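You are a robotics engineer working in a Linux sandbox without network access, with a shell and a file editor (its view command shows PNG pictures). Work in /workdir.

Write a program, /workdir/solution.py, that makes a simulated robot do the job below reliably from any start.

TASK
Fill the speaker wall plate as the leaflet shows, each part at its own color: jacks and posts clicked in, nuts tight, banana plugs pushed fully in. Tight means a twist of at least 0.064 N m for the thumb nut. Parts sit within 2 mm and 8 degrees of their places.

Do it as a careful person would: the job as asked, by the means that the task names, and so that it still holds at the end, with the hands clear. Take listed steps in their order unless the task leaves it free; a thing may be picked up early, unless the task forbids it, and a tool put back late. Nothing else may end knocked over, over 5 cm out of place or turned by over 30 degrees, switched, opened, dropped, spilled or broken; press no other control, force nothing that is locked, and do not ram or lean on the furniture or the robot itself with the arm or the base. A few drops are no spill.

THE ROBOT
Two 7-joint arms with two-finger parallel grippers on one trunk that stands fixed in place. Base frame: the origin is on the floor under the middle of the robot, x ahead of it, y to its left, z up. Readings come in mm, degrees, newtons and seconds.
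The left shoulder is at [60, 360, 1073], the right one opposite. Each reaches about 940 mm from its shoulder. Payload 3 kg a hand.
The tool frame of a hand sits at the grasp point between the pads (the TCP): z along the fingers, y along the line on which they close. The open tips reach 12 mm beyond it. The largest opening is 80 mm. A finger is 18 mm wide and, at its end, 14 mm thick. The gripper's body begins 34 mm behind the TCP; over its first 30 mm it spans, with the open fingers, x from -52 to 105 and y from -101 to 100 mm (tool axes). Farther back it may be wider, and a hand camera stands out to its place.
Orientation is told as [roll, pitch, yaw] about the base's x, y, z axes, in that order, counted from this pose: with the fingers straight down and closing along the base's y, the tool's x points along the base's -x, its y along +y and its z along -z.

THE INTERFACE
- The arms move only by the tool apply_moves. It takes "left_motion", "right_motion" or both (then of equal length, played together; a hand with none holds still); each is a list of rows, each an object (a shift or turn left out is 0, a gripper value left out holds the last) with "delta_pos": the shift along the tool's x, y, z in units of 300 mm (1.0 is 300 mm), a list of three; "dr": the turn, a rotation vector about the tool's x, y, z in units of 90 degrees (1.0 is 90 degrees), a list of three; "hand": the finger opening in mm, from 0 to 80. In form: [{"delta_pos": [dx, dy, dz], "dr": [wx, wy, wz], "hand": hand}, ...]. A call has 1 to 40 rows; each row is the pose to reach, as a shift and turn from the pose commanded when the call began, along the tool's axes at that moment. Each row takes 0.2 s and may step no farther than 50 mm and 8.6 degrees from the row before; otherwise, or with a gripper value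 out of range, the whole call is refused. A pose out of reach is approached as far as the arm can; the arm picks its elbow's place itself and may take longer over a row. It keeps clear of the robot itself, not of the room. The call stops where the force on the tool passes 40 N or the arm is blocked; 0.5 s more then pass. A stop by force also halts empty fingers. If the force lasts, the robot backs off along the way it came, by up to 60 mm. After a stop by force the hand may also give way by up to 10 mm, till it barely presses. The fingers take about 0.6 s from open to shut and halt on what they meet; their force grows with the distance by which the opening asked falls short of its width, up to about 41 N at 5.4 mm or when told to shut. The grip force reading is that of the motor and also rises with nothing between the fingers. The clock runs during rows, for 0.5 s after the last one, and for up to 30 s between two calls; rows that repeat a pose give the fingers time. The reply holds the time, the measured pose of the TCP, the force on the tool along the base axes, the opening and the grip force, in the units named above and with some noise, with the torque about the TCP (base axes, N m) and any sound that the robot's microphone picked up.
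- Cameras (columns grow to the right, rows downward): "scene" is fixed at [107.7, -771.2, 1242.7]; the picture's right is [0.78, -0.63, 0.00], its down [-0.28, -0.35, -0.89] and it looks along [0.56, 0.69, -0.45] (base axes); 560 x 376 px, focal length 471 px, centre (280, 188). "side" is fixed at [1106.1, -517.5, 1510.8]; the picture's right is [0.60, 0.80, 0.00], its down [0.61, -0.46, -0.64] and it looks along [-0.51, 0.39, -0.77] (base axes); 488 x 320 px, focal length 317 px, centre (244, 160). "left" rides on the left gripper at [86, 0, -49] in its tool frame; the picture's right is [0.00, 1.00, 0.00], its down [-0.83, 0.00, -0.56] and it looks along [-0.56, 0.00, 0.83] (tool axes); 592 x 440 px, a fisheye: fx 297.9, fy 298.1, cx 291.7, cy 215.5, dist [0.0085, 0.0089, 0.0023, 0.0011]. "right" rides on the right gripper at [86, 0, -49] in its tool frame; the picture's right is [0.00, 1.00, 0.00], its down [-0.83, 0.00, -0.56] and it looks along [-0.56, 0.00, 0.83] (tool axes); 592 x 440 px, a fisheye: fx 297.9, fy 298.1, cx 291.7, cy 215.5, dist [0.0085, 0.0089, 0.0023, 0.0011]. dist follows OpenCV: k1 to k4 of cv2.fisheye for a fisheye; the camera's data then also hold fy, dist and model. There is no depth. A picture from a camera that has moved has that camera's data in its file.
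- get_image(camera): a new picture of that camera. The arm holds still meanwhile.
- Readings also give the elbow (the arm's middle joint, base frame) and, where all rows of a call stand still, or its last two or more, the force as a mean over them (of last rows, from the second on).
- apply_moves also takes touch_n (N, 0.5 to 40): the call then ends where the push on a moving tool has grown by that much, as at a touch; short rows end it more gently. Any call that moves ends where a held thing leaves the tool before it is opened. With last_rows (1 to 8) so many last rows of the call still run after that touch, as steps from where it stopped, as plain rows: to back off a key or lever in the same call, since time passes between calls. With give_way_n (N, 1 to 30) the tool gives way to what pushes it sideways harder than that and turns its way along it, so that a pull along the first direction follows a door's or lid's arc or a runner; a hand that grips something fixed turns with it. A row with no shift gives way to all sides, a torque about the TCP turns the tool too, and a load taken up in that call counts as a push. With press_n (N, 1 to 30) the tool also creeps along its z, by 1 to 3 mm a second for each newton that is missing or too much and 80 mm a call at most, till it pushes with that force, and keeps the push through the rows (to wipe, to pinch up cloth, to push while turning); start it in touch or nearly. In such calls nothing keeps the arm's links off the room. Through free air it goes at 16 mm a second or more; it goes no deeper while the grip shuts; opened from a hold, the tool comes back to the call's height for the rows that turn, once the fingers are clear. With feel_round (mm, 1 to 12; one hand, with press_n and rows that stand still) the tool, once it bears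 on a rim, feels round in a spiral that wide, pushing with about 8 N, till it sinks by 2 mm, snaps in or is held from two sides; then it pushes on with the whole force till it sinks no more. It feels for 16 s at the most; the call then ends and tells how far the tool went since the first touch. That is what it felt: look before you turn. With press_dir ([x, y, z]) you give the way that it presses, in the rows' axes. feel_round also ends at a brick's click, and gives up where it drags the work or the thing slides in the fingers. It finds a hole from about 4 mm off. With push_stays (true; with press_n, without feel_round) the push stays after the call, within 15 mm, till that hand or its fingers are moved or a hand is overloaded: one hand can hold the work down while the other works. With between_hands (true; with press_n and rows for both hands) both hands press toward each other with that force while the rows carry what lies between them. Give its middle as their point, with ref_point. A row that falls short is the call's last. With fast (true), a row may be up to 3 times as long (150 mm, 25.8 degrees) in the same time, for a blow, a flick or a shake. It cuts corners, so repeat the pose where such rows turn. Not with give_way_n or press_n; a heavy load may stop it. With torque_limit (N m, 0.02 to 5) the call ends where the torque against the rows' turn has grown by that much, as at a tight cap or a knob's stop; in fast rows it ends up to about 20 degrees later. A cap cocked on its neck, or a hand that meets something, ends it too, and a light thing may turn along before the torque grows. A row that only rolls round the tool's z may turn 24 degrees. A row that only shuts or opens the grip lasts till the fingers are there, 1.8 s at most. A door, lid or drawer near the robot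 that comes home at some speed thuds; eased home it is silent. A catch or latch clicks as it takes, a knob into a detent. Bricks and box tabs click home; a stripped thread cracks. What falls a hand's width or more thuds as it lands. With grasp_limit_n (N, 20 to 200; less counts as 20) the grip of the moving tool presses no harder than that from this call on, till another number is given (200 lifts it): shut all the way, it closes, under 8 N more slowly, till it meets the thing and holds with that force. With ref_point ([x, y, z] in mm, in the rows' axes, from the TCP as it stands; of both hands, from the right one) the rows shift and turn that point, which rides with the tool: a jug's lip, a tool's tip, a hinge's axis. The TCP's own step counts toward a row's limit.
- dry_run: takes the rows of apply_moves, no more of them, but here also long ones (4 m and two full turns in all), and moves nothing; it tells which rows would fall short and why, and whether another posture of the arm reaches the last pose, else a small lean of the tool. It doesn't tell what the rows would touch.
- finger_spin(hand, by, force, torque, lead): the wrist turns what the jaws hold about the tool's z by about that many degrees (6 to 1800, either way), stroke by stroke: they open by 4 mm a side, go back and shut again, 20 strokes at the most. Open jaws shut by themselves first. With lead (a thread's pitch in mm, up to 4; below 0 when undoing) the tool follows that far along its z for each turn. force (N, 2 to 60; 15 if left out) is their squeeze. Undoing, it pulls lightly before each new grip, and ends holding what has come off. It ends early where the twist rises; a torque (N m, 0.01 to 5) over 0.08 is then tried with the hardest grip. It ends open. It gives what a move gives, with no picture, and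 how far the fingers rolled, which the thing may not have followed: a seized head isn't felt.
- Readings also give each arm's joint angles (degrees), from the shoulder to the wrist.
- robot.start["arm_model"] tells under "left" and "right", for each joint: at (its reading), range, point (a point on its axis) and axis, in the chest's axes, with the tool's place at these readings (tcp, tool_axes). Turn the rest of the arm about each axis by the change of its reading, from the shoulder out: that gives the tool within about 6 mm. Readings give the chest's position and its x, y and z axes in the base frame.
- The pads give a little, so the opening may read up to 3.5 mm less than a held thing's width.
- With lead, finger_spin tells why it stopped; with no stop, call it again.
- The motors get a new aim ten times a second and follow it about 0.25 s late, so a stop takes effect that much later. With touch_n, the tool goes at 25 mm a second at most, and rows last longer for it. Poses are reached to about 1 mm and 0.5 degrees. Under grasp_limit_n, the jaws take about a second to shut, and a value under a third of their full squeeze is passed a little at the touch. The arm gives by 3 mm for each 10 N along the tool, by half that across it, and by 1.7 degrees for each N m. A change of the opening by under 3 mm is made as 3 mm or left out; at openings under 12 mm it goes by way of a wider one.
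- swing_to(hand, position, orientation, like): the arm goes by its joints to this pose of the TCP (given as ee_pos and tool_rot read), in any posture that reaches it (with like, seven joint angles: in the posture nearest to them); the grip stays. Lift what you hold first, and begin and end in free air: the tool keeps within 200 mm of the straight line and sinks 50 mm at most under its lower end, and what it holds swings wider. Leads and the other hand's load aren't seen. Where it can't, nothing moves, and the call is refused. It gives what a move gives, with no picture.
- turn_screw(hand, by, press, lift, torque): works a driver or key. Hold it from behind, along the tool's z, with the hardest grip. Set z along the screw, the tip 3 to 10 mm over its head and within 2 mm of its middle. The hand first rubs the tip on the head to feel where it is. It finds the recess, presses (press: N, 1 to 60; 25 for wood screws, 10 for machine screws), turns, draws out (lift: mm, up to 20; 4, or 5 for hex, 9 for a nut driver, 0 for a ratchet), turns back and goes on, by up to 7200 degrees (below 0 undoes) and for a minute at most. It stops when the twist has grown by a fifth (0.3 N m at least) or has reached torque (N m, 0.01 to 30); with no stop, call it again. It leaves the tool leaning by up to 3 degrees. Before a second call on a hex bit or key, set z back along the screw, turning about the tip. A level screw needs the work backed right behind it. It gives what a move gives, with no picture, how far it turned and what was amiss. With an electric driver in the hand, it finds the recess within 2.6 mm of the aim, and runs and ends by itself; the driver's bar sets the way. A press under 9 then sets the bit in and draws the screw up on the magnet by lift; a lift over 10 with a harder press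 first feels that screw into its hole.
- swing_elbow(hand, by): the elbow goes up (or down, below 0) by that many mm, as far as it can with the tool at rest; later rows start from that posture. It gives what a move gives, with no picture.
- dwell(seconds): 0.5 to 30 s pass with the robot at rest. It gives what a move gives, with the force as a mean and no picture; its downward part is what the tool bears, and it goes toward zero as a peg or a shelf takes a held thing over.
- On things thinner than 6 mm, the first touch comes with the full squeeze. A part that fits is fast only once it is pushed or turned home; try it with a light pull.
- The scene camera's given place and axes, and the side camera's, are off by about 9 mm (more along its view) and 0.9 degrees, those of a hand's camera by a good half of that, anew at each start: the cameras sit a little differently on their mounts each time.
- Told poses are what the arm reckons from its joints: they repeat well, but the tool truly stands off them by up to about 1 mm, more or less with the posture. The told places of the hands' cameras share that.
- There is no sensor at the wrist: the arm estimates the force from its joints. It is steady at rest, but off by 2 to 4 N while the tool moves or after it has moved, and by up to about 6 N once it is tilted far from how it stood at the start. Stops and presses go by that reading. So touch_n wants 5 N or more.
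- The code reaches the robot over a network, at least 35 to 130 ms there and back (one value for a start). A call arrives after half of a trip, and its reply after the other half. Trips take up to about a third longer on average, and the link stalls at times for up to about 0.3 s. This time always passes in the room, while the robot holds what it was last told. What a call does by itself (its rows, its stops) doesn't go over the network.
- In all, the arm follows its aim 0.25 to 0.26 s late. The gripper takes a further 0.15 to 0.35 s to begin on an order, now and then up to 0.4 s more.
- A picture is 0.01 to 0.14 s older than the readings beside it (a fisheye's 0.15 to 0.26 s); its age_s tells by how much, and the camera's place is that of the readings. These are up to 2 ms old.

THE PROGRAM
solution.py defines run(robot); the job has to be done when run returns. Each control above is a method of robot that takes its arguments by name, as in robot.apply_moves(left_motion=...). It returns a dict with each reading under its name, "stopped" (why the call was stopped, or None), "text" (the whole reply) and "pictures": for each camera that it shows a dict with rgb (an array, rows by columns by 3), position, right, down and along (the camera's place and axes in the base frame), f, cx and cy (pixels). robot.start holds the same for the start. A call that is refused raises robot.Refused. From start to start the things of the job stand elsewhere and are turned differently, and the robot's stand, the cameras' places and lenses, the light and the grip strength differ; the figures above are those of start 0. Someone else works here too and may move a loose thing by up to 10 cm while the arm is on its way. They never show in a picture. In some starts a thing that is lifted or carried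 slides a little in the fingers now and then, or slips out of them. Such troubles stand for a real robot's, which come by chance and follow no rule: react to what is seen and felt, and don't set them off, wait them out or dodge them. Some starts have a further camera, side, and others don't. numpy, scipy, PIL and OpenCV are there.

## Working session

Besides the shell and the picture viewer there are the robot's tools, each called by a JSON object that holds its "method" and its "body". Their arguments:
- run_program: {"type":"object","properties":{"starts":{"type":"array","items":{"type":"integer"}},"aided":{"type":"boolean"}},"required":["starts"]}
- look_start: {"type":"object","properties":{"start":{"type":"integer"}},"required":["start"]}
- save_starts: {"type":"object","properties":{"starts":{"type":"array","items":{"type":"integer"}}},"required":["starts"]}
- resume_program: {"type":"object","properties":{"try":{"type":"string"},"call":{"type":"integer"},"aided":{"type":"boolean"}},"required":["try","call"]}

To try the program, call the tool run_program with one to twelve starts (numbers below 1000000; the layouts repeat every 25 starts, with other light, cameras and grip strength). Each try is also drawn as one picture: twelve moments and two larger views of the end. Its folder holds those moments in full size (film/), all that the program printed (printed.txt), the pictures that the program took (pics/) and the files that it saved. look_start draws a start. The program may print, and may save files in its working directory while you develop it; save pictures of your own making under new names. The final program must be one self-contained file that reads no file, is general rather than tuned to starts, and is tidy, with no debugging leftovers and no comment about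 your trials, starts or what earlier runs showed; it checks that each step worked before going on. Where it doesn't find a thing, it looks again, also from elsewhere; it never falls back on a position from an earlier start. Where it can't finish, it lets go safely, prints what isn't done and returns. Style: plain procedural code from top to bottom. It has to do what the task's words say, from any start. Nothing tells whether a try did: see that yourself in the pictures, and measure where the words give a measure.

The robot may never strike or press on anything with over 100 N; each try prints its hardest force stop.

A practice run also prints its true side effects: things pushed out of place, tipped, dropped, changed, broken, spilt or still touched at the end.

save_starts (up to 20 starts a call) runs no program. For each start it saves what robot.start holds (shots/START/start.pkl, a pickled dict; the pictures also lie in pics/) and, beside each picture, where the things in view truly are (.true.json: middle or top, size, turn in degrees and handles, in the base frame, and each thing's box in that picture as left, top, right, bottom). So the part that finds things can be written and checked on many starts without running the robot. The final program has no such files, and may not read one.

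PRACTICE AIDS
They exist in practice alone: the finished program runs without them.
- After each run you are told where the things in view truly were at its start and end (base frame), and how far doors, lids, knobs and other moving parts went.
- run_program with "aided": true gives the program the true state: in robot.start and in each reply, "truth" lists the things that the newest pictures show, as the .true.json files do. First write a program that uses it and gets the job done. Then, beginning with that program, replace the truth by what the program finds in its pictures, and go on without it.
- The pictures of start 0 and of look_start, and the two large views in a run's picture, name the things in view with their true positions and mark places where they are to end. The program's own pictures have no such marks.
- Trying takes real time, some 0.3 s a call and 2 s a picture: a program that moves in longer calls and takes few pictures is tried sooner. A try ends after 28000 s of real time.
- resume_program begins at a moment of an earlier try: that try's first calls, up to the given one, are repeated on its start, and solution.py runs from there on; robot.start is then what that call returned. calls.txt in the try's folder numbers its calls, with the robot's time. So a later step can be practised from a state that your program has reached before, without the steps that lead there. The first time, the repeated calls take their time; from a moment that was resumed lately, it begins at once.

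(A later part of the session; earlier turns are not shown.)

{"method": "run_program", "body": {"starts": [0,3,5,8,9,11,13,15,17,18,20,21], "aided": true}}

```text
start 0: the program ran to its end; ended at 37 s after 28 calls; force stops 0; side effects: none; picture: runs/020_start0/film.png
truly, at the start (base frame, mm): insulating bushing middle [592.0, -109.0, 747.0], turned -105.0 degrees; banana plug middle [760.0, -463.0, 767.0], turned -90.0 degrees; insulating bushing middle [716.0, -58.0, 747.0], turned -85.0 degrees; banana plug middle [760.0, -371.0, 767.0], turned -90.0 degrees; insulating bushing middle [551.0, 55.0, 747.0], turned -102.0 degrees; banana plug middle [760.0, -509.0, 767.0], turned -90.0 degrees; insulating bushing middle [870.0, -192.0, 747.0], turned -77.0 degrees; banana plug middle [760.0, -417.0, 767.0], turned -90.0 degrees; binding post middle [757.0, 22.0, 749.0], turned -114.0 degrees; thumb nut middle [715.0, -322.0, 748.0], turned -25.0 degrees; binding post middle [850.0, 81.0, 749.0], turned -103.0 degrees; thumb nut middle [552.0, -475.0, 748.0], turned -162.0 degrees; binding post middle [651.0, -57.0, 749.0], turned 10.0 degrees; thumb nut middle [543.0, -286.0, 748.0], turned -111.0 degrees; binding post middle [689.0, 30.0, 749.0], turned 73.0 degrees; thumb nut middle [659.0, -368.0, 748.0], turned -117.0 degrees
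truly, at the end (base frame, mm): insulating bushing middle [592.0, -109.0, 747.0], turned -105.0 degrees; banana plug middle [760.0, -463.0, 767.0], turned -90.0 degrees; insulating bushing middle [716.0, -58.0, 747.0], turned -85.0 degrees; banana plug middle [760.0, -371.0, 767.0], turned -90.0 degrees; insulating bushing middle [551.0, 55.0, 747.0], turned -102.0 degrees; banana plug middle [760.0, -509.0, 767.0], turned -90.0 degrees; insulating bushing middle [870.0, -192.0, 747.0], turned -77.0 degrees; banana plug middle [760.0, -417.0, 767.0], turned -90.0 degrees; binding post middle [757.0, 22.0, 749.0], turned -114.0 degrees; thumb nut middle [715.0, -322.0, 748.0], turned -25.0 degrees; binding post middle [850.0, 81.0, 749.0], turned -103.0 degrees; thumb nut middle [552.0, -475.0, 748.0], turned -162.0 degrees; binding post middle [651.0, -57.0, 749.0], turned 10.0 degrees; thumb nut middle [543.0, -286.0, 748.0], turned -111.0 degrees; binding post middle [689.0, 30.0, 749.0], turned 73.0 degrees; thumb nut middle [659.0, -368.0, 748.0], turned -117.0 degrees

start 3: the program ran to its end; ended at 32 s after 28 calls; force stops 0; side effects: none; picture: runs/020_start3/film.png
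truly, at the start (base frame, mm): insulating bushing middle [625.0, -49.0, 747.0], turned -179.0 degrees; banana plug middle [760.0, -363.0, 767.0], turned -90.0 degrees; insulating bushing middle [801.0, 238.0, 747.0], turned 68.0 degrees; banana plug middle [760.0, -271.0, 767.0], turned -90.0 degrees; insulating bushing middle [545.0, -123.0, 747.0], turned 134.0 degrees; banana plug middle [760.0, -409.0, 767.0], turned -90.0 degrees; insulating bushing middle [773.0, -218.0, 747.0], turned 62.0 degrees; banana plug middle [760.0, -317.0, 767.0], turned -90.0 degrees; binding post middle [725.0, 137.0, 762.0], turned -90.0 degrees; thumb nut middle [632.0, -216.0, 748.0], turned -60.0 degrees; binding post middle [691.0, 259.0, 749.0], turned -161.0 degrees; thumb nut middle [825.0, -432.0, 748.0], turned 111.0 degrees; binding post middle [749.0, 44.0, 749.0], turned 150.0 degrees; thumb nut middle [618.0, -151.0, 748.0], turned -34.0 degrees; binding post middle [755.0, 182.0, 749.0], turned -118.0 degrees; thumb nut middle [565.0, -332.0, 748.0], turned 105.0 degrees
truly, at the end (base frame, mm): insulating bushing middle [625.0, -49.0, 747.0], turned -179.0 degrees; banana plug middle [760.0, -363.0, 767.0], turned -90.0 degrees; insulating bushing middle [801.0, 238.0, 747.0], turned 68.0 degrees; banana plug middle [760.0, -271.0, 767.0], turned -90.0 degrees; insulating bushing middle [545.0, -123.0, 747.0], turned 134.0 degrees; banana plug middle [760.0, -409.0, 767.0], turned -90.0 degrees; insulating bushing middle [773.0, -218.0, 747.0], turned 62.0 degrees; banana plug middle [760.0, -317.0, 767.0], turned -90.0 degrees; binding post middle [725.0, 137.0, 762.0], turned -90.0 degrees; thumb nut middle [632.0, -216.0, 748.0], turned -60.0 degrees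; binding post middle [691.0, 259.0, 749.0], turned -161.0 degrees; thumb nut middle [825.0, -432.0, 748.0], turned 111.0 degrees; binding post middle [749.0, 44.0, 749.0], turned 150.0 degrees; thumb nut middle [618.0, -151.0, 748.0], turned -34.0 degrees; binding post middle [755.0, 182.0, 749.0], turned -118.0 degrees; thumb nut middle [565.0, -332.0, 748.0], turned 105.0 degrees

start 5: the program ran to its end; ended at 34 s after 28 calls; force stops 0; side effects: none; picture: runs/020_start5/film.png
truly, at the start (base frame, mm): insulating bushing middle [379.0, 109.0, 747.0], turned -168.0 degrees; banana plug middle [560.0, -413.0, 767.0], turned -90.0 degrees; insulating bushing middle [642.0, 186.0, 747.0], turned 23.0 degrees; banana plug middle [560.0, -321.0, 767.0], turned -90.0 degrees; insulating bushing middle [636.0, -149.0, 747.0], turned 49.0 degrees; banana plug middle [560.0, -459.0, 767.0], turned -90.0 degrees; insulating bushing middle [420.0, 37.0, 747.0], turned -167.0 degrees; banana plug middle [560.0, -367.0, 767.0], turned -90.0 degrees; binding post middle [572.0, 81.0, 749.0], turned -87.0 degrees; thumb nut middle [606.0, -341.0, 748.0], turned -125.0 degrees; binding post middle [481.0, 95.0, 749.0], turned -117.0 degrees; thumb nut middle [445.0, -560.0, 748.0], turned 64.0 degrees; binding post middle [525.0, 41.0, 762.0], turned -90.0 degrees; thumb nut middle [506.0, -312.0, 748.0], turned 93.0 degrees; binding post middle [525.0, 133.0, 762.0], turned -90.0 degrees; thumb nut middle [427.0, -413.0, 748.0], turned -11.0 degrees
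truly, at the end (base frame, mm): insulating bushing middle [379.0, 109.0, 747.0], turned -168.0 degrees; banana plug middle [560.0, -413.0, 767.0], turned -90.0 degrees; insulating bushing middle [642.0, 186.0, 747.0], turned 23.0 degrees; banana plug middle [560.0, -321.0, 767.0], turned -90.0 degrees; insulating bushing middle [636.0, -149.0, 747.0], turned 49.0 degrees; banana plug middle [560.0, -459.0, 767.0], turned -90.0 degrees; insulating bushing middle [420.0, 37.0, 747.0], turned -167.0 degrees; banana plug middle [560.0, -367.0, 767.0], turned -90.0 degrees; binding post middle [572.0, 81.0, 749.0], turned -87.0 degrees; thumb nut middle [606.0, -341.0, 748.0], turned -125.0 degrees; binding post middle [481.0, 95.0, 749.0], turned -117.0 degrees; thumb nut middle [445.0, -560.0, 748.0], turned 64.0 degrees; binding post middle [525.0, 41.0, 762.0], turned -90.0 degrees; thumb nut middle [506.0, -312.0, 748.0], turned 93.0 degrees; binding post middle [525.0, 133.0, 762.0], turned -90.0 degrees; thumb nut middle [427.0, -413.0, 748.0], turned -11.0 degrees

start 8: the program ran to its end; ended at 37 s after 28 calls; force stops 0; side effects: none; picture: runs/020_start8/film.png
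truly, at the start (base frame, mm): insulating bushing middle [619.0, 43.0, 747.0], turned -65.0 degrees; banana plug middle [510.0, -363.0, 767.0], turned -90.0 degrees; insulating bushing middle [683.0, 187.0, 747.0], turned -53.0 degrees; banana plug middle [510.0, -271.0, 767.0], turned -90.0 degrees; insulating bushing middle [327.0, -96.0, 747.0], turned -29.0 degrees; banana plug middle [510.0, -409.0, 767.0], turned -90.0 degrees; insulating bushing middle [288.0, -39.0, 747.0], turned -102.0 degrees; banana plug middle [510.0, -317.0, 767.0], turned -90.0 degrees; binding post middle [500.0, 129.0, 749.0], turned -106.0 degrees; thumb nut middle [317.0, -312.0, 748.0], turned 98.0 degrees; binding post middle [443.0, 260.0, 749.0], turned 10.0 degrees; thumb nut middle [442.0, -442.0, 748.0], turned -67.0 degrees; binding post middle [411.0, 49.0, 749.0], turned -161.0 degrees; thumb nut middle [324.0, -148.0, 748.0], turned -85.0 degrees; binding post middle [501.0, 225.0, 749.0], turned -94.0 degrees; thumb nut middle [451.0, -371.0, 748.0], turned -78.0 degrees
truly, at the end (base frame, mm): insulating bushing middle [619.0, 43.0, 747.0], turned -65.0 degrees; banana plug middle [510.0, -363.0, 767.0], turned -90.0 degrees; insulating bushing middle [683.0, 187.0, 747.0], turned -53.0 degrees; banana plug middle [510.0, -271.0, 767.0], turned -90.0 degrees; insulating bushing middle [327.0, -96.0, 747.0], turned -29.0 degrees; banana plug middle [510.0, -409.0, 767.0], turned -90.0 degrees; insulating bushing middle [288.0, -39.0, 747.0], turned -102.0 degrees; banana plug middle [510.0, -317.0, 767.0], turned -90.0 degrees; binding post middle [500.0, 129.0, 749.0], turned -106.0 degrees; thumb nut middle [317.0, -312.0, 748.0], turned 98.0 degrees; binding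 post middle [443.0, 260.0, 749.0], turned 10.0 degrees; thumb nut middle [442.0, -442.0, 748.0], turned -67.0 degrees; binding post middle [411.0, 49.0, 749.0], turned -161.0 degrees; thumb nut middle [324.0, -148.0, 748.0], turned -85.0 degrees; binding post middle [501.0, 225.0, 749.0], turned -94.0 degrees; thumb nut middle [451.0, -371.0, 748.0], turned -78.0 degrees

start 9: the program ran to its end; ended at 35 s after 28 calls; force stops 0; side effects: none; picture: runs/020_start9/film.png
truly, at the start (base frame, mm): insulating bushing middle [575.0, 22.0, 749.0], turned 99.0 degrees; banana plug middle [660.0, -413.0, 767.0], turned -90.0 degrees; insulating bushing middle [505.0, -42.0, 747.0], turned 64.0 degrees; banana plug middle [660.0, -321.0, 767.0], turned -90.0 degrees; insulating bushing middle [521.0, 163.0, 747.0], turned -21.0 degrees; banana plug middle [660.0, -459.0, 767.0], turned -90.0 degrees; insulating bushing middle [555.0, -285.0, 747.0], turned 126.0 degrees; banana plug middle [660.0, -367.0, 767.0], turned -90.0 degrees; binding post middle [658.0, 104.0, 749.0], turned 80.0 degrees; thumb nut middle [465.0, -310.0, 748.0], turned -110.0 degrees; binding post middle [513.0, 214.0, 749.0], turned 15.0 degrees; thumb nut middle [585.0, -361.0, 748.0], turned -162.0 degrees; binding post middle [641.0, 2.0, 749.0], turned 29.0 degrees; thumb nut middle [557.0, -154.0, 748.0], turned -48.0 degrees; binding post middle [660.0, 149.0, 749.0], turned 47.0 degrees; thumb nut middle [483.0, -381.0, 748.0], turned -99.0 degrees
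truly, at the end (base frame, mm): insulating bushing middle [575.0, 22.0, 749.0], turned 99.0 degrees; banana plug middle [660.0, -413.0, 767.0], turned -90.0 degrees; insulating bushing middle [505.0, -42.0, 747.0], turned 64.0 degrees; banana plug middle [660.0, -321.0, 767.0], turned -90.0 degrees; insulating bushing middle [521.0, 163.0, 747.0], turned -21.0 degrees; banana plug middle [660.0, -459.0, 767.0], turned -90.0 degrees; insulating bushing middle [555.0, -285.0, 747.0], turned 126.0 degrees; banana plug middle [660.0, -367.0, 767.0], turned -90.0 degrees; binding post middle [658.0, 104.0, 749.0], turned 80.0 degrees; thumb nut middle [465.0, -310.0, 748.0], turned -110.0 degrees; binding post middle [513.0, 214.0, 749.0], turned 15.0 degrees; thumb nut middle [585.0, -361.0, 748.0], turned -162.0 degrees; binding post middle [641.0, 2.0, 749.0], turned 29.0 degrees; thumb nut middle [557.0, -154.0, 748.0], turned -48.0 degrees; binding post middle [660.0, 149.0, 749.0], turned 47.0 degrees; thumb nut middle [483.0, -381.0, 748.0], turned -99.0 degrees

start 11: the program ran to its end; ended at 33 s after 28 calls; force stops 0; side effects: none; picture: runs/020_start11/film.png
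truly, at the start (base frame, mm): insulating bushing middle [518.0, -145.0, 747.0], turned 147.0 degrees; banana plug middle [660.0, -513.0, 767.0], turned -90.0 degrees; insulating bushing middle [498.0, 59.0, 747.0], turned -34.0 degrees; banana plug middle [660.0, -421.0, 767.0], turned -90.0 degrees; insulating bushing middle [497.0, -255.0, 747.0], turned 162.0 degrees; banana plug middle [660.0, -559.0, 767.0], turned -90.0 degrees; insulating bushing middle [718.0, 99.0, 747.0], turned 127.0 degrees; banana plug middle [660.0, -467.0, 767.0], turned -90.0 degrees; binding post middle [625.0, -13.0, 762.0], turned -90.0 degrees; thumb nut middle [446.0, -396.0, 748.0], turned -53.0 degrees; binding post middle [580.0, 82.0, 749.0], turned 63.0 degrees; thumb nut middle [723.0, -477.0, 748.0], turned -179.0 degrees; binding post middle [661.0, -36.0, 749.0], turned 61.0 degrees; thumb nut middle [548.0, -353.0, 748.0], turned -152.0 degrees; binding post middle [655.0, 47.0, 749.0], turned -119.0 degrees; thumb nut middle [608.0, -566.0, 748.0], turned -60.0 degrees
truly, at the end (base frame, mm): insulating bushing middle [518.0, -145.0, 747.0], turned 147.0 degrees; banana plug middle [660.0, -513.0, 767.0], turned -90.0 degrees; insulating bushing middle [498.0, 59.0, 747.0], turned -34.0 degrees; banana plug middle [660.0, -421.0, 767.0], turned -90.0 degrees; insulating bushing middle [497.0, -255.0, 747.0], turned 162.0 degrees; banana plug middle [660.0, -559.0, 767.0], turned -90.0 degrees; insulating bushing middle [718.0, 99.0, 747.0], turned 127.0 degrees; banana plug middle [660.0, -467.0, 767.0], turned -90.0 degrees; binding post middle [625.0, -13.0, 762.0], turned -90.0 degrees; thumb nut middle [446.0, -396.0, 748.0], turned -53.0 degrees; binding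 post middle [580.0, 82.0, 749.0], turned 63.0 degrees; thumb nut middle [723.0, -477.0, 748.0], turned -179.0 degrees; binding post middle [661.0, -36.0, 749.0], turned 61.0 degrees; thumb nut middle [548.0, -353.0, 748.0], turned -152.0 degrees; binding post middle [655.0, 47.0, 749.0], turned -119.0 degrees; thumb nut middle [608.0, -566.0, 748.0], turned -60.0 degrees

start 13: the program ran to its end; ended at 36 s after 28 calls; force stops 0; side effects: none; picture: runs/020_start13/film.png
truly, at the start (base frame, mm): insulating bushing middle [612.0, 106.0, 747.0], turned 167.0 degrees; banana plug middle [510.0, -363.0, 767.0], turned -90.0 degrees; insulating bushing middle [577.0, -76.0, 747.0], turned -5.0 degrees; banana plug middle [510.0, -271.0, 767.0], turned -90.0 degrees; insulating bushing middle [400.0, -61.0, 747.0], turned 79.0 degrees; banana plug middle [510.0, -409.0, 767.0], turned -90.0 degrees; insulating bushing middle [399.0, -15.0, 747.0], turned -42.0 degrees; banana plug middle [510.0, -317.0, 767.0], turned -90.0 degrees; binding post middle [516.0, 146.0, 749.0], turned 67.0 degrees; thumb nut middle [390.0, -206.0, 748.0], turned -116.0 degrees; binding post middle [433.0, 173.0, 749.0], turned -56.0 degrees; thumb nut middle [298.0, -387.0, 748.0], turned 32.0 degrees; binding post middle [512.0, 48.0, 749.0], turned -113.0 degrees; thumb nut middle [329.0, -260.0, 748.0], turned 79.0 degrees; binding post middle [513.0, 191.0, 749.0], turned -131.0 degrees; thumb nut middle [544.0, -342.0, 748.0], turned 67.0 degrees
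truly, at the end (base frame, mm): insulating bushing middle [612.0, 106.0, 747.0], turned 167.0 degrees; banana plug middle [510.0, -363.0, 767.0], turned -90.0 degrees; insulating bushing middle [577.0, -76.0, 747.0], turned -5.0 degrees; banana plug middle [510.0, -271.0, 767.0], turned -90.0 degrees; insulating bushing middle [400.0, -61.0, 747.0], turned 79.0 degrees; banana plug middle [510.0, -409.0, 767.0], turned -90.0 degrees; insulating bushing middle [399.0, -15.0, 747.0], turned -42.0 degrees; banana plug middle [510.0, -317.0, 767.0], turned -90.0 degrees; binding post middle [516.0, 146.0, 749.0], turned 67.0 degrees; thumb nut middle [390.0, -206.0, 748.0], turned -116.0 degrees; binding post middle [433.0, 173.0, 749.0], turned -56.0 degrees; thumb nut middle [298.0, -387.0, 748.0], turned 32.0 degrees; binding post middle [512.0, 48.0, 749.0], turned -113.0 degrees; thumb nut middle [329.0, -260.0, 748.0], turned 79.0 degrees; binding post middle [513.0, 191.0, 749.0], turned -131.0 degrees; thumb nut middle [544.0, -342.0, 748.0], turned 67.0 degrees

start 15: the program ran to its end; ended at 32 s after 28 calls; force stops 0; side effects: none; picture: runs/020_start15/film.png
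truly, at the start (base frame, mm): insulating bushing middle [754.0, 121.0, 747.0], turned 118.0 degrees; banana plug middle [760.0, -313.0, 767.0], turned -90.0 degrees; insulating bushing middle [642.0, 0.0, 747.0], turned -117.0 degrees; banana plug middle [760.0, -221.0, 767.0], turned -90.0 degrees; insulating bushing middle [569.0, 241.0, 747.0], turned -62.0 degrees; banana plug middle [760.0, -359.0, 767.0], turned -90.0 degrees; insulating bushing middle [550.0, 118.0, 747.0], turned 148.0 degrees; banana plug middle [760.0, -267.0, 767.0], turned -90.0 degrees; binding post middle [760.0, 210.0, 749.0], turned 74.0 degrees; thumb nut middle [664.0, -262.0, 748.0], turned -10.0 degrees; binding post middle [725.0, 279.0, 762.0], turned -90.0 degrees; thumb nut middle [632.0, -363.0, 748.0], turned -102.0 degrees; binding post middle [828.0, 5.0, 749.0], turned 143.0 degrees; thumb nut middle [646.0, -149.0, 748.0], turned -14.0 degrees; binding post middle [725.0, 233.0, 762.0], turned -90.0 degrees; thumb nut middle [563.0, -287.0, 748.0], turned 158.0 degrees
truly, at the end (base frame, mm): insulating bushing middle [754.0, 121.0, 747.0], turned 118.0 degrees; banana plug middle [760.0, -313.0, 767.0], turned -90.0 degrees; insulating bushing middle [642.0, 0.0, 747.0], turned -117.0 degrees; banana plug middle [760.0, -221.0, 767.0], turned -90.0 degrees; insulating bushing middle [569.0, 241.0, 747.0], turned -62.0 degrees; banana plug middle [760.0, -359.0, 767.0], turned -90.0 degrees; insulating bushing middle [550.0, 118.0, 747.0], turned 148.0 degrees; banana plug middle [760.0, -267.0, 767.0], turned -90.0 degrees; binding post middle [760.0, 210.0, 749.0], turned 74.0 degrees; thumb nut middle [664.0, -262.0, 748.0], turned -10.0 degrees; binding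 post middle [725.0, 279.0, 762.0], turned -90.0 degrees; thumb nut middle [632.0, -363.0, 748.0], turned -102.0 degrees; binding post middle [828.0, 5.0, 749.0], turned 143.0 degrees; thumb nut middle [646.0, -149.0, 748.0], turned -14.0 degrees; binding post middle [725.0, 233.0, 762.0], turned -90.0 degrees; thumb nut middle [563.0, -287.0, 748.0], turned 158.0 degrees

start 17: the program ran to its end; ended at 39 s after 28 calls; force stops 0; side effects: none; picture: runs/020_start17/film.png
truly, at the start (base frame, mm): insulating bushing middle [690.0, -49.0, 747.0], turned 136.0 degrees; banana plug middle [610.0, -363.0, 767.0], turned -90.0 degrees; insulating bushing middle [755.0, 198.0, 747.0], turned 132.0 degrees; banana plug middle [610.0, -271.0, 767.0], turned -90.0 degrees; insulating bushing middle [403.0, -77.0, 747.0], turned -84.0 degrees; banana plug middle [610.0, -409.0, 767.0], turned -90.0 degrees; insulating bushing middle [539.0, 84.0, 747.0], turned -45.0 degrees; banana plug middle [610.0, -317.0, 767.0], turned -90.0 degrees; binding post middle [575.0, 137.0, 762.0], turned -90.0 degrees; thumb nut middle [671.0, -245.0, 748.0], turned 7.0 degrees; binding post middle [575.0, 229.0, 762.0], turned -90.0 degrees; thumb nut middle [409.0, -299.0, 748.0], turned -177.0 degrees; binding post middle [570.0, 36.0, 749.0], turned -10.0 degrees; thumb nut middle [565.0, -252.0, 748.0], turned 139.0 degrees; binding post middle [610.0, 208.0, 749.0], turned -131.0 degrees; thumb nut middle [493.0, -297.0, 748.0], turned -25.0 degrees
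truly, at the end (base frame, mm): insulating bushing middle [690.0, -49.0, 747.0], turned 136.0 degrees; banana plug middle [610.0, -363.0, 767.0], turned -90.0 degrees; insulating bushing middle [755.0, 198.0, 747.0], turned 132.0 degrees; banana plug middle [610.0, -271.0, 767.0], turned -90.0 degrees; insulating bushing middle [403.0, -77.0, 747.0], turned -84.0 degrees; banana plug middle [610.0, -409.0, 767.0], turned -90.0 degrees; insulating bushing middle [539.0, 84.0, 747.0], turned -45.0 degrees; banana plug middle [610.0, -317.0, 767.0], turned -90.0 degrees; binding post middle [575.0, 137.0, 762.0], turned -90.0 degrees; thumb nut middle [671.0, -245.0, 748.0], turned 7.0 degrees; binding post middle [575.0, 229.0, 762.0], turned -90.0 degrees; thumb nut middle [409.0, -299.0, 748.0], turned -177.0 degrees; binding post middle [570.0, 36.0, 749.0], turned -10.0 degrees; thumb nut middle [565.0, -252.0, 748.0], turned 139.0 degrees; binding post middle [610.0, 208.0, 749.0], turned -131.0 degrees; thumb nut middle [493.0, -297.0, 748.0], turned -25.0 degrees

start 18: the program ran to its end; ended at 38 s after 28 calls; force stops 0; side effects: none; picture: runs/020_start18/film.png
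truly, at the start (base frame, mm): insulating bushing middle [632.0, 140.0, 747.0], turned -150.0 degrees; banana plug middle [510.0, -463.0, 767.0], turned -90.0 degrees; insulating bushing middle [611.0, 78.0, 747.0], turned 91.0 degrees; banana plug middle [510.0, -371.0, 767.0], turned -90.0 degrees; insulating bushing middle [608.0, -72.0, 747.0], turned 56.0 degrees; banana plug middle [510.0, -509.0, 767.0], turned -90.0 degrees; insulating bushing middle [375.0, -316.0, 747.0], turned 151.0 degrees; banana plug middle [510.0, -417.0, 767.0], turned -90.0 degrees; binding post middle [475.0, 37.0, 762.0], turned -90.0 degrees; thumb nut middle [377.0, -428.0, 748.0], turned -15.0 degrees; binding post middle [442.0, 156.0, 749.0], turned 13.0 degrees; thumb nut middle [556.0, -511.0, 748.0], turned -89.0 degrees; binding post middle [501.0, -9.0, 749.0], turned 97.0 degrees; thumb nut middle [533.0, -325.0, 748.0], turned 28.0 degrees; binding post middle [475.0, 83.0, 762.0], turned -90.0 degrees; thumb nut middle [448.0, -447.0, 748.0], turned -52.0 degrees
truly, at the end (base frame, mm): insulating bushing middle [632.0, 140.0, 747.0], turned -150.0 degrees; banana plug middle [510.0, -463.0, 767.0], turned -90.0 degrees; insulating bushing middle [611.0, 78.0, 747.0], turned 91.0 degrees; banana plug middle [510.0, -371.0, 767.0], turned -90.0 degrees; insulating bushing middle [608.0, -72.0, 747.0], turned 56.0 degrees; banana plug middle [510.0, -509.0, 767.0], turned -90.0 degrees; insulating bushing middle [375.0, -316.0, 747.0], turned 151.0 degrees; banana plug middle [510.0, -417.0, 767.0], turned -90.0 degrees; binding post middle [475.0, 37.0, 762.0], turned -90.0 degrees; thumb nut middle [377.0, -428.0, 748.0], turned -15.0 degrees; binding post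 middle [442.0, 156.0, 749.0], turned 13.0 degrees; thumb nut middle [556.0, -511.0, 748.0], turned -89.0 degrees; binding post middle [501.0, -9.0, 749.0], turned 97.0 degrees; thumb nut middle [533.0, -325.0, 748.0], turned 28.0 degrees; binding post middle [475.0, 83.0, 762.0], turned -90.0 degrees; thumb nut middle [448.0, -447.0, 748.0], turned -52.0 degrees

start 20: the program ran to its end; ended at 34 s after 28 calls; force stops 0; side effects: none; picture: runs/020_start20/film.png
truly, at the start (base frame, mm): insulating bushing middle [387.0, 2.0, 747.0], turned -88.0 degrees; banana plug middle [560.0, -413.0, 767.0], turned -90.0 degrees; insulating bushing middle [482.0, 99.0, 747.0], turned 19.0 degrees; banana plug middle [560.0, -321.0, 767.0], turned -90.0 degrees; insulating bushing middle [635.0, 126.0, 747.0], turned 0.0 degrees; banana plug middle [560.0, -459.0, 767.0], turned -90.0 degrees; insulating bushing middle [623.0, -64.0, 747.0], turned 143.0 degrees; banana plug middle [560.0, -367.0, 767.0], turned -90.0 degrees; binding post middle [477.0, 45.0, 749.0], turned -85.0 degrees; thumb nut middle [522.0, -301.0, 748.0], turned 79.0 degrees; binding post middle [619.0, 190.0, 749.0], turned 37.0 degrees; thumb nut middle [389.0, -420.0, 748.0], turned -52.0 degrees; binding post middle [559.0, 21.0, 749.0], turned 35.0 degrees; thumb nut middle [505.0, -369.0, 748.0], turned -134.0 degrees; binding post middle [525.0, 133.0, 762.0], turned -90.0 degrees; thumb nut middle [365.0, -354.0, 748.0], turned -144.0 degrees
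truly, at the end (base frame, mm): insulating bushing middle [387.0, 2.0, 747.0], turned -88.0 degrees; banana plug middle [560.0, -413.0, 767.0], turned -90.0 degrees; insulating bushing middle [482.0, 99.0, 747.0], turned 19.0 degrees; banana plug middle [560.0, -321.0, 767.0], turned -90.0 degrees; insulating bushing middle [635.0, 126.0, 747.0], turned 0.0 degrees; banana plug middle [560.0, -459.0, 767.0], turned -90.0 degrees; insulating bushing middle [623.0, -64.0, 747.0], turned 143.0 degrees; banana plug middle [560.0, -367.0, 767.0], turned -90.0 degrees; binding post middle [477.0, 45.0, 749.0], turned -85.0 degrees; thumb nut middle [522.0, -301.0, 748.0], turned 79.0 degrees; binding post middle [619.0, 190.0, 749.0], turned 37.0 degrees; thumb nut middle [389.0, -420.0, 748.0], turned -52.0 degrees; binding post middle [559.0, 21.0, 749.0], turned 35.0 degrees; thumb nut middle [505.0, -369.0, 748.0], turned -134.0 degrees; binding post middle [525.0, 133.0, 762.0], turned -90.0 degrees; thumb nut middle [365.0, -354.0, 748.0], turned -144.0 degrees

start 21: the program ran to its end; ended at 34 s after 28 calls; force stops 0; side effects: none; picture: runs/020_start21/film.png
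truly, at the start (base frame, mm): insulating bushing middle [472.0, 131.0, 747.0], turned 132.0 degrees; banana plug middle [660.0, -363.0, 767.0], turned -90.0 degrees; insulating bushing middle [505.0, -87.0, 747.0], turned -71.0 degrees; banana plug middle [660.0, -271.0, 767.0], turned -90.0 degrees; insulating bushing middle [457.0, 1.0, 747.0], turned -63.0 degrees; banana plug middle [660.0, -409.0, 767.0], turned -90.0 degrees; insulating bushing middle [510.0, -133.0, 747.0], turned 40.0 degrees; banana plug middle [660.0, -317.0, 767.0], turned -90.0 degrees; binding post middle [652.0, 147.0, 749.0], turned 95.0 degrees; thumb nut middle [506.0, -214.0, 748.0], turned 142.0 degrees; binding post middle [665.0, 243.0, 749.0], turned -10.0 degrees; thumb nut middle [529.0, -370.0, 748.0], turned 134.0 degrees; binding post middle [646.0, 50.0, 749.0], turned -162.0 degrees; thumb nut middle [557.0, -226.0, 748.0], turned -61.0 degrees; binding post middle [625.0, 183.0, 762.0], turned -90.0 degrees; thumb nut middle [512.0, -298.0, 748.0], turned -99.0 degrees
truly, at the end (base frame, mm): insulating bushing middle [472.0, 131.0, 747.0], turned 132.0 degrees; banana plug middle [660.0, -363.0, 767.0], turned -90.0 degrees; insulating bushing middle [505.0, -87.0, 747.0], turned -71.0 degrees; banana plug middle [660.0, -271.0, 767.0], turned -90.0 degrees; insulating bushing middle [457.0, 1.0, 747.0], turned -63.0 degrees; banana plug middle [660.0, -409.0, 767.0], turned -90.0 degrees; insulating bushing middle [510.0, -133.0, 747.0], turned 40.0 degrees; banana plug middle [660.0, -317.0, 767.0], turned -90.0 degrees; binding post middle [652.0, 147.0, 749.0], turned 95.0 degrees; thumb nut middle [506.0, -214.0, 748.0], turned 142.0 degrees; binding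 post middle [665.0, 243.0, 749.0], turned -10.0 degrees; thumb nut middle [529.0, -370.0, 748.0], turned 134.0 degrees; binding post middle [646.0, 50.0, 749.0], turned -162.0 degrees; thumb nut middle [557.0, -226.0, 748.0], turned -61.0 degrees; binding post middle [625.0, 183.0, 762.0], turned -90.0 degrees; thumb nut middle [512.0, -298.0, 748.0], turned -99.0 degrees
```

```bash
cd /workdir; for d in runs/02[0-9]* runs/03*; do echo $d $(head -1 $d/log.txt) $(tail -1 $d/log.txt) $(grep -c -i "reach\|stopped" $d/log.txt) $(tail -2 $d/log.txt | head -1 | grep -o "t [0-9.]* rt.*"); done
```

```text
runs/020_start0 C [ 736. -190. 740.] 1798221061.4975638 1798221130.9142125 5 t 36.6 rt 67
runs/020_start11 C [ 636. -240. 740.] 1798221059.693737 1798221123.4709032 4 t 33.1 rt 61
runs/020_start13 C [486. -90. 740.] 1798221061.7661278 1798221134.7765665 0 t 35.9 rt 69
runs/020_start15 C [736. -40. 740.] 1798221139.0266328 1798221194.732169 5 t 32.2 rt 54 ['left hand out of reach, approached as far as the arm can: row 1 (row 1: the arm is stretched; short by 37.0 mm and 0.0 degrees)']
runs/020_start17 C [586. -90. 740.] 1798221103.2794797 1798221169.7567377 1 t 38.7 rt 65
runs/020_start18 C [ 486. -190. 740.] 1798221144.4022124 1798221205.4146607 1 t 37.8 rt 59
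runs/020_start20 C [ 536. -140. 740.] 1798221139.211995 1798221197.0814157 1 t 33.7 rt 56
runs/020_start21 C [636. -90. 740.] 1798221097.834836 1798221163.9625137 3 t 33.6 rt 64 ['left hand out of reach, approached as far as the arm can: row 1 (row 1: the arm is stretched; short by 37.0 mm and 0.0 degrees)']
runs/020_start3 C [736. -90. 740.] 1798221137.518142 1798221192.2675025 4 t 31.9 rt 53
runs/020_start5 C [ 536. -140. 740.] 1798221059.3912907 1798221124.7334244 1 t 34.2 rt 63
runs/020_start8 C [486. -90. 740.] 1798221099.0978103 1798221163.5984006 0 t 36.5 rt 62
runs/020_start9 C [ 636. -140. 740.] 1798221098.9394677 1798221170.4506693 4 t 34.7 rt 70 ['left hand out of reach, approached as far as the arm can: row 1 (row 1: the arm is stretched; short by 37.0 mm and 0.0 degrees)']
runs/03*head: cannot open 'runs/03*/log.txt' for reading: No such file or directory
tail: cannot open 'runs/03*/log.txt' for reading: No such file or directory
grep: runs/03*/log.txt: No such file or directory
tail: cannot open 'runs/03*/log.txt' for reading: No such file or directory
```

```bash
cd /workdir; ls; ls dev runs; cat dev/base1.py
```

```text
dev
mont.py
pics
runs
shots
solution.py
start0
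up.py
v
dev:
ba.py
ba2.py
ba8.pkl
base0.py
base1.py
cam.py
e1.py
e10.py
e11.py
e12.py
e13.py
e14.py
e15.py
e16.py
e17.py
e2.py
e3.py
e4.py
e5.py
e6.py
e7.py
e8.py
e9.py
edgefit.py
fitfix.py
fitparts.py
lg.sh
t1.py
vs.py

runs:
003_start4
004_start8
005_start8
006_start8
007_start8
008_start22
009_start22
010_start22
011_start22
012_start22
013_start22
014_start22
015_start22
016_start22
017_start22
018_start22
019_start22
020_start0
020_start11
020_start13
020_start15
020_start17
020_start18
020_start20
020_start21
020_start3
020_start5
020_start8
020_start9
import math, time, pickle
import numpy as np
import cv2
from scipy.spatial.transform import Rotation as Rot
np.set_printoptions(precision=1,suppress=True,linewidth=200)
DOWN=np.diag([-1.,1.,-1.])
class S: pass
def rot(rpy): return Rot.from_euler('xyz',rpy,degrees=True).as_matrix()@DOWN
def pose(h): return np.array(S.r[h+'_ee_pos'],float), rot(S.r[h+'_tool_rot'])
KNOWN=('clock','left_','right_','chest','left joints','right joints')
def log(tag,h,p=None,R=None):
    q,Q=pose(h)
    extra=[l for l in S.r['text'].split('\n') if not l.startswith(KNOWN)]
    e='' if p is None else 'err %s %s'%(q-p,Rot.from_matrix(Q@R.T).as_rotvec(degrees=True))
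    print(S.n,tag,h[0],q,e,'F',S.r[h+'_contact_force'],'Tz',S.r[h+'_torque'][2],'o',S.r[h+'_opening'],S.r[h+'_grasp_force'],'t',S.r['clock'],'rt %.0f'%(time.time()-S.t0),extra or '',file=S.f,flush=True)
def rows_to(h,p,R,hand=None,step=45,turn=8,hold=0):
    p0,R0=S.cmd[h]
    d=R0.T@(np.asarray(p,float)-p0); w=Rot.from_matrix(R0.T@R).as_rotvec(degrees=True)
    n=max(1,int(np.ceil(max(np.linalg.norm(d)/step,np.linalg.norm(w)/turn))))
    rows=[]
    for i in list(range(1,n+1))+[n]*hold:
        r={'delta_pos':(d*i/n/300).tolist(),'dr':(w*i/n/90).tolist()}
        if hand is not None: r['hand']=float(hand)
        rows.append(r)
    return rows
def go(h,p,R=None,hand=None,step=45,turn=8,hold=0,tag='go',**kw):
    R=S.cmd[h][1] if R is None else R; p=np.array(p,float)
    S.r=S.robot.apply_moves(**{h+'_motion':rows_to(h,p,R,hand,step,turn,hold)},**kw); S.n+=1
    S.cmd[h]=(p,R)
    log(tag,h,p,R)
    if S.r['stopped'] or 'press_n' in kw: S.cmd[h]=pose(h)
    return S.r
def rel(h,d,**kw): return go(h,S.cmd[h][0]+d,**kw)
def grip(h,w,**kw): return rel(h,[0,0,0],hand=w,tag='grip',**kw)
def call(name,h,**kw):
    S.r=getattr(S.robot,name)(hand=h,**kw); S.n+=1; log(name,h); S.cmd[h]=pose(h)
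def shot(h,name=None):
    r=S.robot.get_image(camera=h); S.n+=1
    p=dict(r['pictures'][h]); p['cam']=h
    p['last']={k:v for k,v in S.r.items() if k not in('pictures','text')}
    S.shots.append(p); pickle.dump(S.shots,open('shots.pkl','wb'))
    return p
def init(robot):
    S.robot=robot; S.r=robot.start; S.shots=[]; S.n=0; S.t0=time.time(); S.f=open('log.txt','w')
    S.cmd={h:pose(h) for h in('left','right')}
def frame(x,z):
    x=np.array(x,float);z=np.array(z,float);return np.stack([x,np.cross(z,x),z],1)
def fine(h,p,R=None,n=3,**kw):
    R=S.cmd[h][1] if R is None else R; p=np.array(p,float)
    go(h,p,R,**kw)
    for _ in range(n):
        q,Q=pose(h)
        if np.linalg.norm(q-p)<.25:break
        S.cmd[h]=(q,Q); go(h,p,R,tag=' fine')
    S.cmd[h]=pose(h)[0],R
def truth(h,near,r=40):
    q=S.robot.get_image(camera=h); S.n+=1
    p=dict(q['pictures'][h]); p['cam']=h
    p['last']={k:v for k,v in S.r.items() if k not in('pictures','text','truth')}
    S.shots.append(p); pickle.dump(S.shots,open('shots.pkl','wb'))
    t=q.get('truth')
    if isinstance(t,dict): t=t.get('things',t)
    try:
        for k in t:
            if np.hypot(*(np.array(k['centre'][:2])-near[:2]))<r: print('   T',{a:b for a,b in k.items() if a not in('box','size')},file=S.f,flush=True)
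    except Exception as e: print('   T?',str(t)[:600],file=S.f,flush=True)
def resume(robot):
    S.robot=robot; S.r=robot.apply_moves(right_motion=[{}]); S.shots=[]; S.n=0; S.t0=time.time(); S.f=open('log.txt','w')
    S.cmd={h:pose(h) for h in('left','right')}
def roll(h,a,step=8,hold=0,**kw):
    n=int(np.ceil(abs(a)/step))
    S.r=S.robot.apply_moves(**{h+'_motion':[{'dr':[0,0,a*min(i+1,n)/n/90]} for i in range(n+hold)]},**kw); S.n+=1
    log('roll%d yaw %.1f'%(a,S.r[h+'_tool_rot'][2]),h)
    p,R=S.cmd[h]; S.cmd[h]=(p,R@Rot.from_rotvec([0,0,a],degrees=True).as_matrix())
    if S.r['stopped']: S.cmd[h]=p,rot([0,0,S.r[h+'_tool_rot'][2]])
def meanT(h,n=8):
    T=[];F=[]
    for _ in range(n):
        r=S.robot.dwell(seconds=.5); T.append(r[h+'_torque']); F.append(r[h+'_contact_force'])
        if 'heard' in r['text']: print('   heard in dwell',r['text'][-60:],file=S.f)
    T=np.array(T); print('   meanT %s sd %s F %s yaw %s'%(np.round(T.mean(0),3).tolist(),np.round(T.std(0),3).tolist(),np.mean(F,0),r[h+'_tool_rot']),file=S.f,flush=True)
def sync(h): S.cmd[h]=pose(h)[0],S.cmd[h][1]
```

```bash
cd /workdir; cat dev/cam.py; cat dev/e16.py; cat dev/e17.py; cat dev/lg.sh; cat dev/vs.py
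```

```text
import numpy as np, cv2, json, pickle
def project(p, P):
    P=np.asarray(P,float); d=P-np.asarray(p['position'])
    x=d@np.asarray(p['right']); y=d@np.asarray(p['down']); z=d@np.asarray(p['along'])
    if 'dist' in p:
        r=np.hypot(x,y)+1e-9; t=np.arctan2(r,z); k=p['dist']; t2=t*t
        td=t*(1+t2*(k[0]+t2*(k[1]+t2*(k[2]+t2*k[3]))))
        return np.stack([p['cx']+p['f']*td*x/r, p['cy']+p['fy']*td*y/r],-1)
    return np.stack([p['cx']+p['f']*x/z,p['cy']+p['f']*y/z],-1)
def topdown(p,x0,x1,y0,y1,z,s):
    xs=np.arange(x1,x0,-1/s); ys=np.arange(y1,y0,-1/s)
    X,Y=np.meshgrid(xs,ys,indexing='ij')
    uv=project(p,np.stack([X,Y,np.full_like(X,z)],-1)).astype(np.float32)
    return cv2.remap(np.ascontiguousarray(p['rgb']),uv[...,0]-.5,uv[...,1]-.5,cv2.INTER_CUBIC)
def grid(im,x1,y1,s,step=50,ox=0,oy=0):
    im=im.copy()
    for x in range(int(x1//step*step),-2000,-step):
        r=int((x1-x)*s)
        if r>=im.shape[0]:break
        im[r,::4]=(255,255,0); cv2.putText(im,str(x),(2,r-2),0,.4,(255,255,0))
    for y in range(int(y1//step*step),-2000,-step):
        c=int((y1-y)*s)
        if c>=im.shape[1]:break
        im[::4,c]=(255,255,0); cv2.putText(im,str(y),(c+2,12),0,.4,(255,255,0))
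    return im
def save(f,im): cv2.imwrite(f,np.ascontiguousarray(im[...,::-1]))
def wrist(h,p,yaw):
    j=list(S.r[h+'_joint angles']); j[6]+=S.r[h+'_tool_rot'][2]-yaw
    call('swing_to',h,position=list(p),orientation=[0,0,yaw],like=j)
    print('    ',S.r[h+'_joint angles'],S.r[h+'_tool_rot'],file=S.f,flush=True)
def run(robot):
    resume(robot)
    L,R='left','right'; D=rot([0,0,0])
    H=np.array([710.05,-242.3,784.5])
    z=830.
    grip(R,25); go(R,[H[0],H[1],z],D); print('    ',S.r[R+'_joint angles'],file=S.f); wrist(R,[H[0],H[1],z],60)
    for s in range(9):
        grip(R,0,grasp_limit_n=20); print('    ',S.r[R+'_joint angles'],file=S.f)
        z=max(z-.42,827.5)
        wrist(R,[H[0],H[1],z],-60)
        grip(R,25); truth(R,H)
        wrist(R,[H[0],H[1],z],60)
CAM=np.array([86.,0,-49]); LOOK=np.array([-.56,0,.83]); LOOK/=np.linalg.norm(LOOK)
def view(h,target,dist,yaw,pitch):
    R=rot([0,0,yaw]) @ Rot.from_rotvec([0,pitch,0],degrees=True).as_matrix()
    aim=R@Rot.from_rotvec([0,8,0],degrees=True).apply(LOOK)
    p=np.array(target,float)-dist*aim-R@CAM
    go(h,p,R,turn=8.5,step=49,hold=1); shot(h)
def run(robot):
    init(robot); L,R='left','right'
    T=robot.start['truth']; T=T['things'] if isinstance(T,dict) else T
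    p=max([t['centre'] for t in T if t['name']=='banana plug'],key=lambda c:c[1])
    C=np.array([p[0]-24,p[1]+181,740.]); print('C',C,time.time(),file=S.f)
    pickle.dump({k:v for k,v in robot.start.items()},open('start.pkl','wb'))
    go(L,[420,330,1020],rot([0,0,0]))
    for yaw,pitch,d in((0,0,230),(70,10,200),(-70,10,200),(0,25,170)): view(R,C+[0,0,44],d,yaw,pitch)
    for t in([-90,-260,0],[70,-260,0]): view(R,C+t,270,0,15)
    go(R,[400,-380,1020],rot([0,0,0]))
    for yaw,pitch,d in((0,0,230),(-70,10,200),(-120,10,200),(-40,20,170)): view(L,C+[0,0,44],d,yaw,pitch)
    for t in([-110,230,0],[0,230,0],[110,230,0]): view(L,C+t,250,0,15)
    print(time.time(),file=S.f,flush=True)
python3 /workdir/dev/vs.py | cut -c1-400 | sed -e "s/the force on the tool changed[^\"]*//" -e "s/'name': //; s/'centre': //; s/'foot_top_z': //; s/the commanded pose[^\"']*//" | grep -v "${1:-bushing}"
import sys; sys.path.insert(0,'/workdir/dev')
from cam import *
import glob
d=sorted(glob.glob('/workdir/runs/*'))[-1] if len(sys.argv)<2 or sys.argv[1]=='-' else sys.argv[1]
sh=pickle.load(open(d+'/shots.pkl','rb'))
ims=[]
for s in sh:
    im=s['rgb']
    im=np.rot90(im,2)[10:250,146:446] if 'dist' in s else cv2.resize(im,(357,240))[:,28:328]
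    ims.append(cv2.resize((255*(im/255.)**.8).astype(np.uint8),None,fx=1.5,fy=1.5,interpolation=cv2.INTER_CUBIC))
while len(ims)%4: ims.append(ims[0]*0)
save('/workdir/v/a.png',np.vstack([np.hstack(ims[i:i+4]) for i in range(0,len(ims),4)]))
print(open(d+'/log.txt').read())
```

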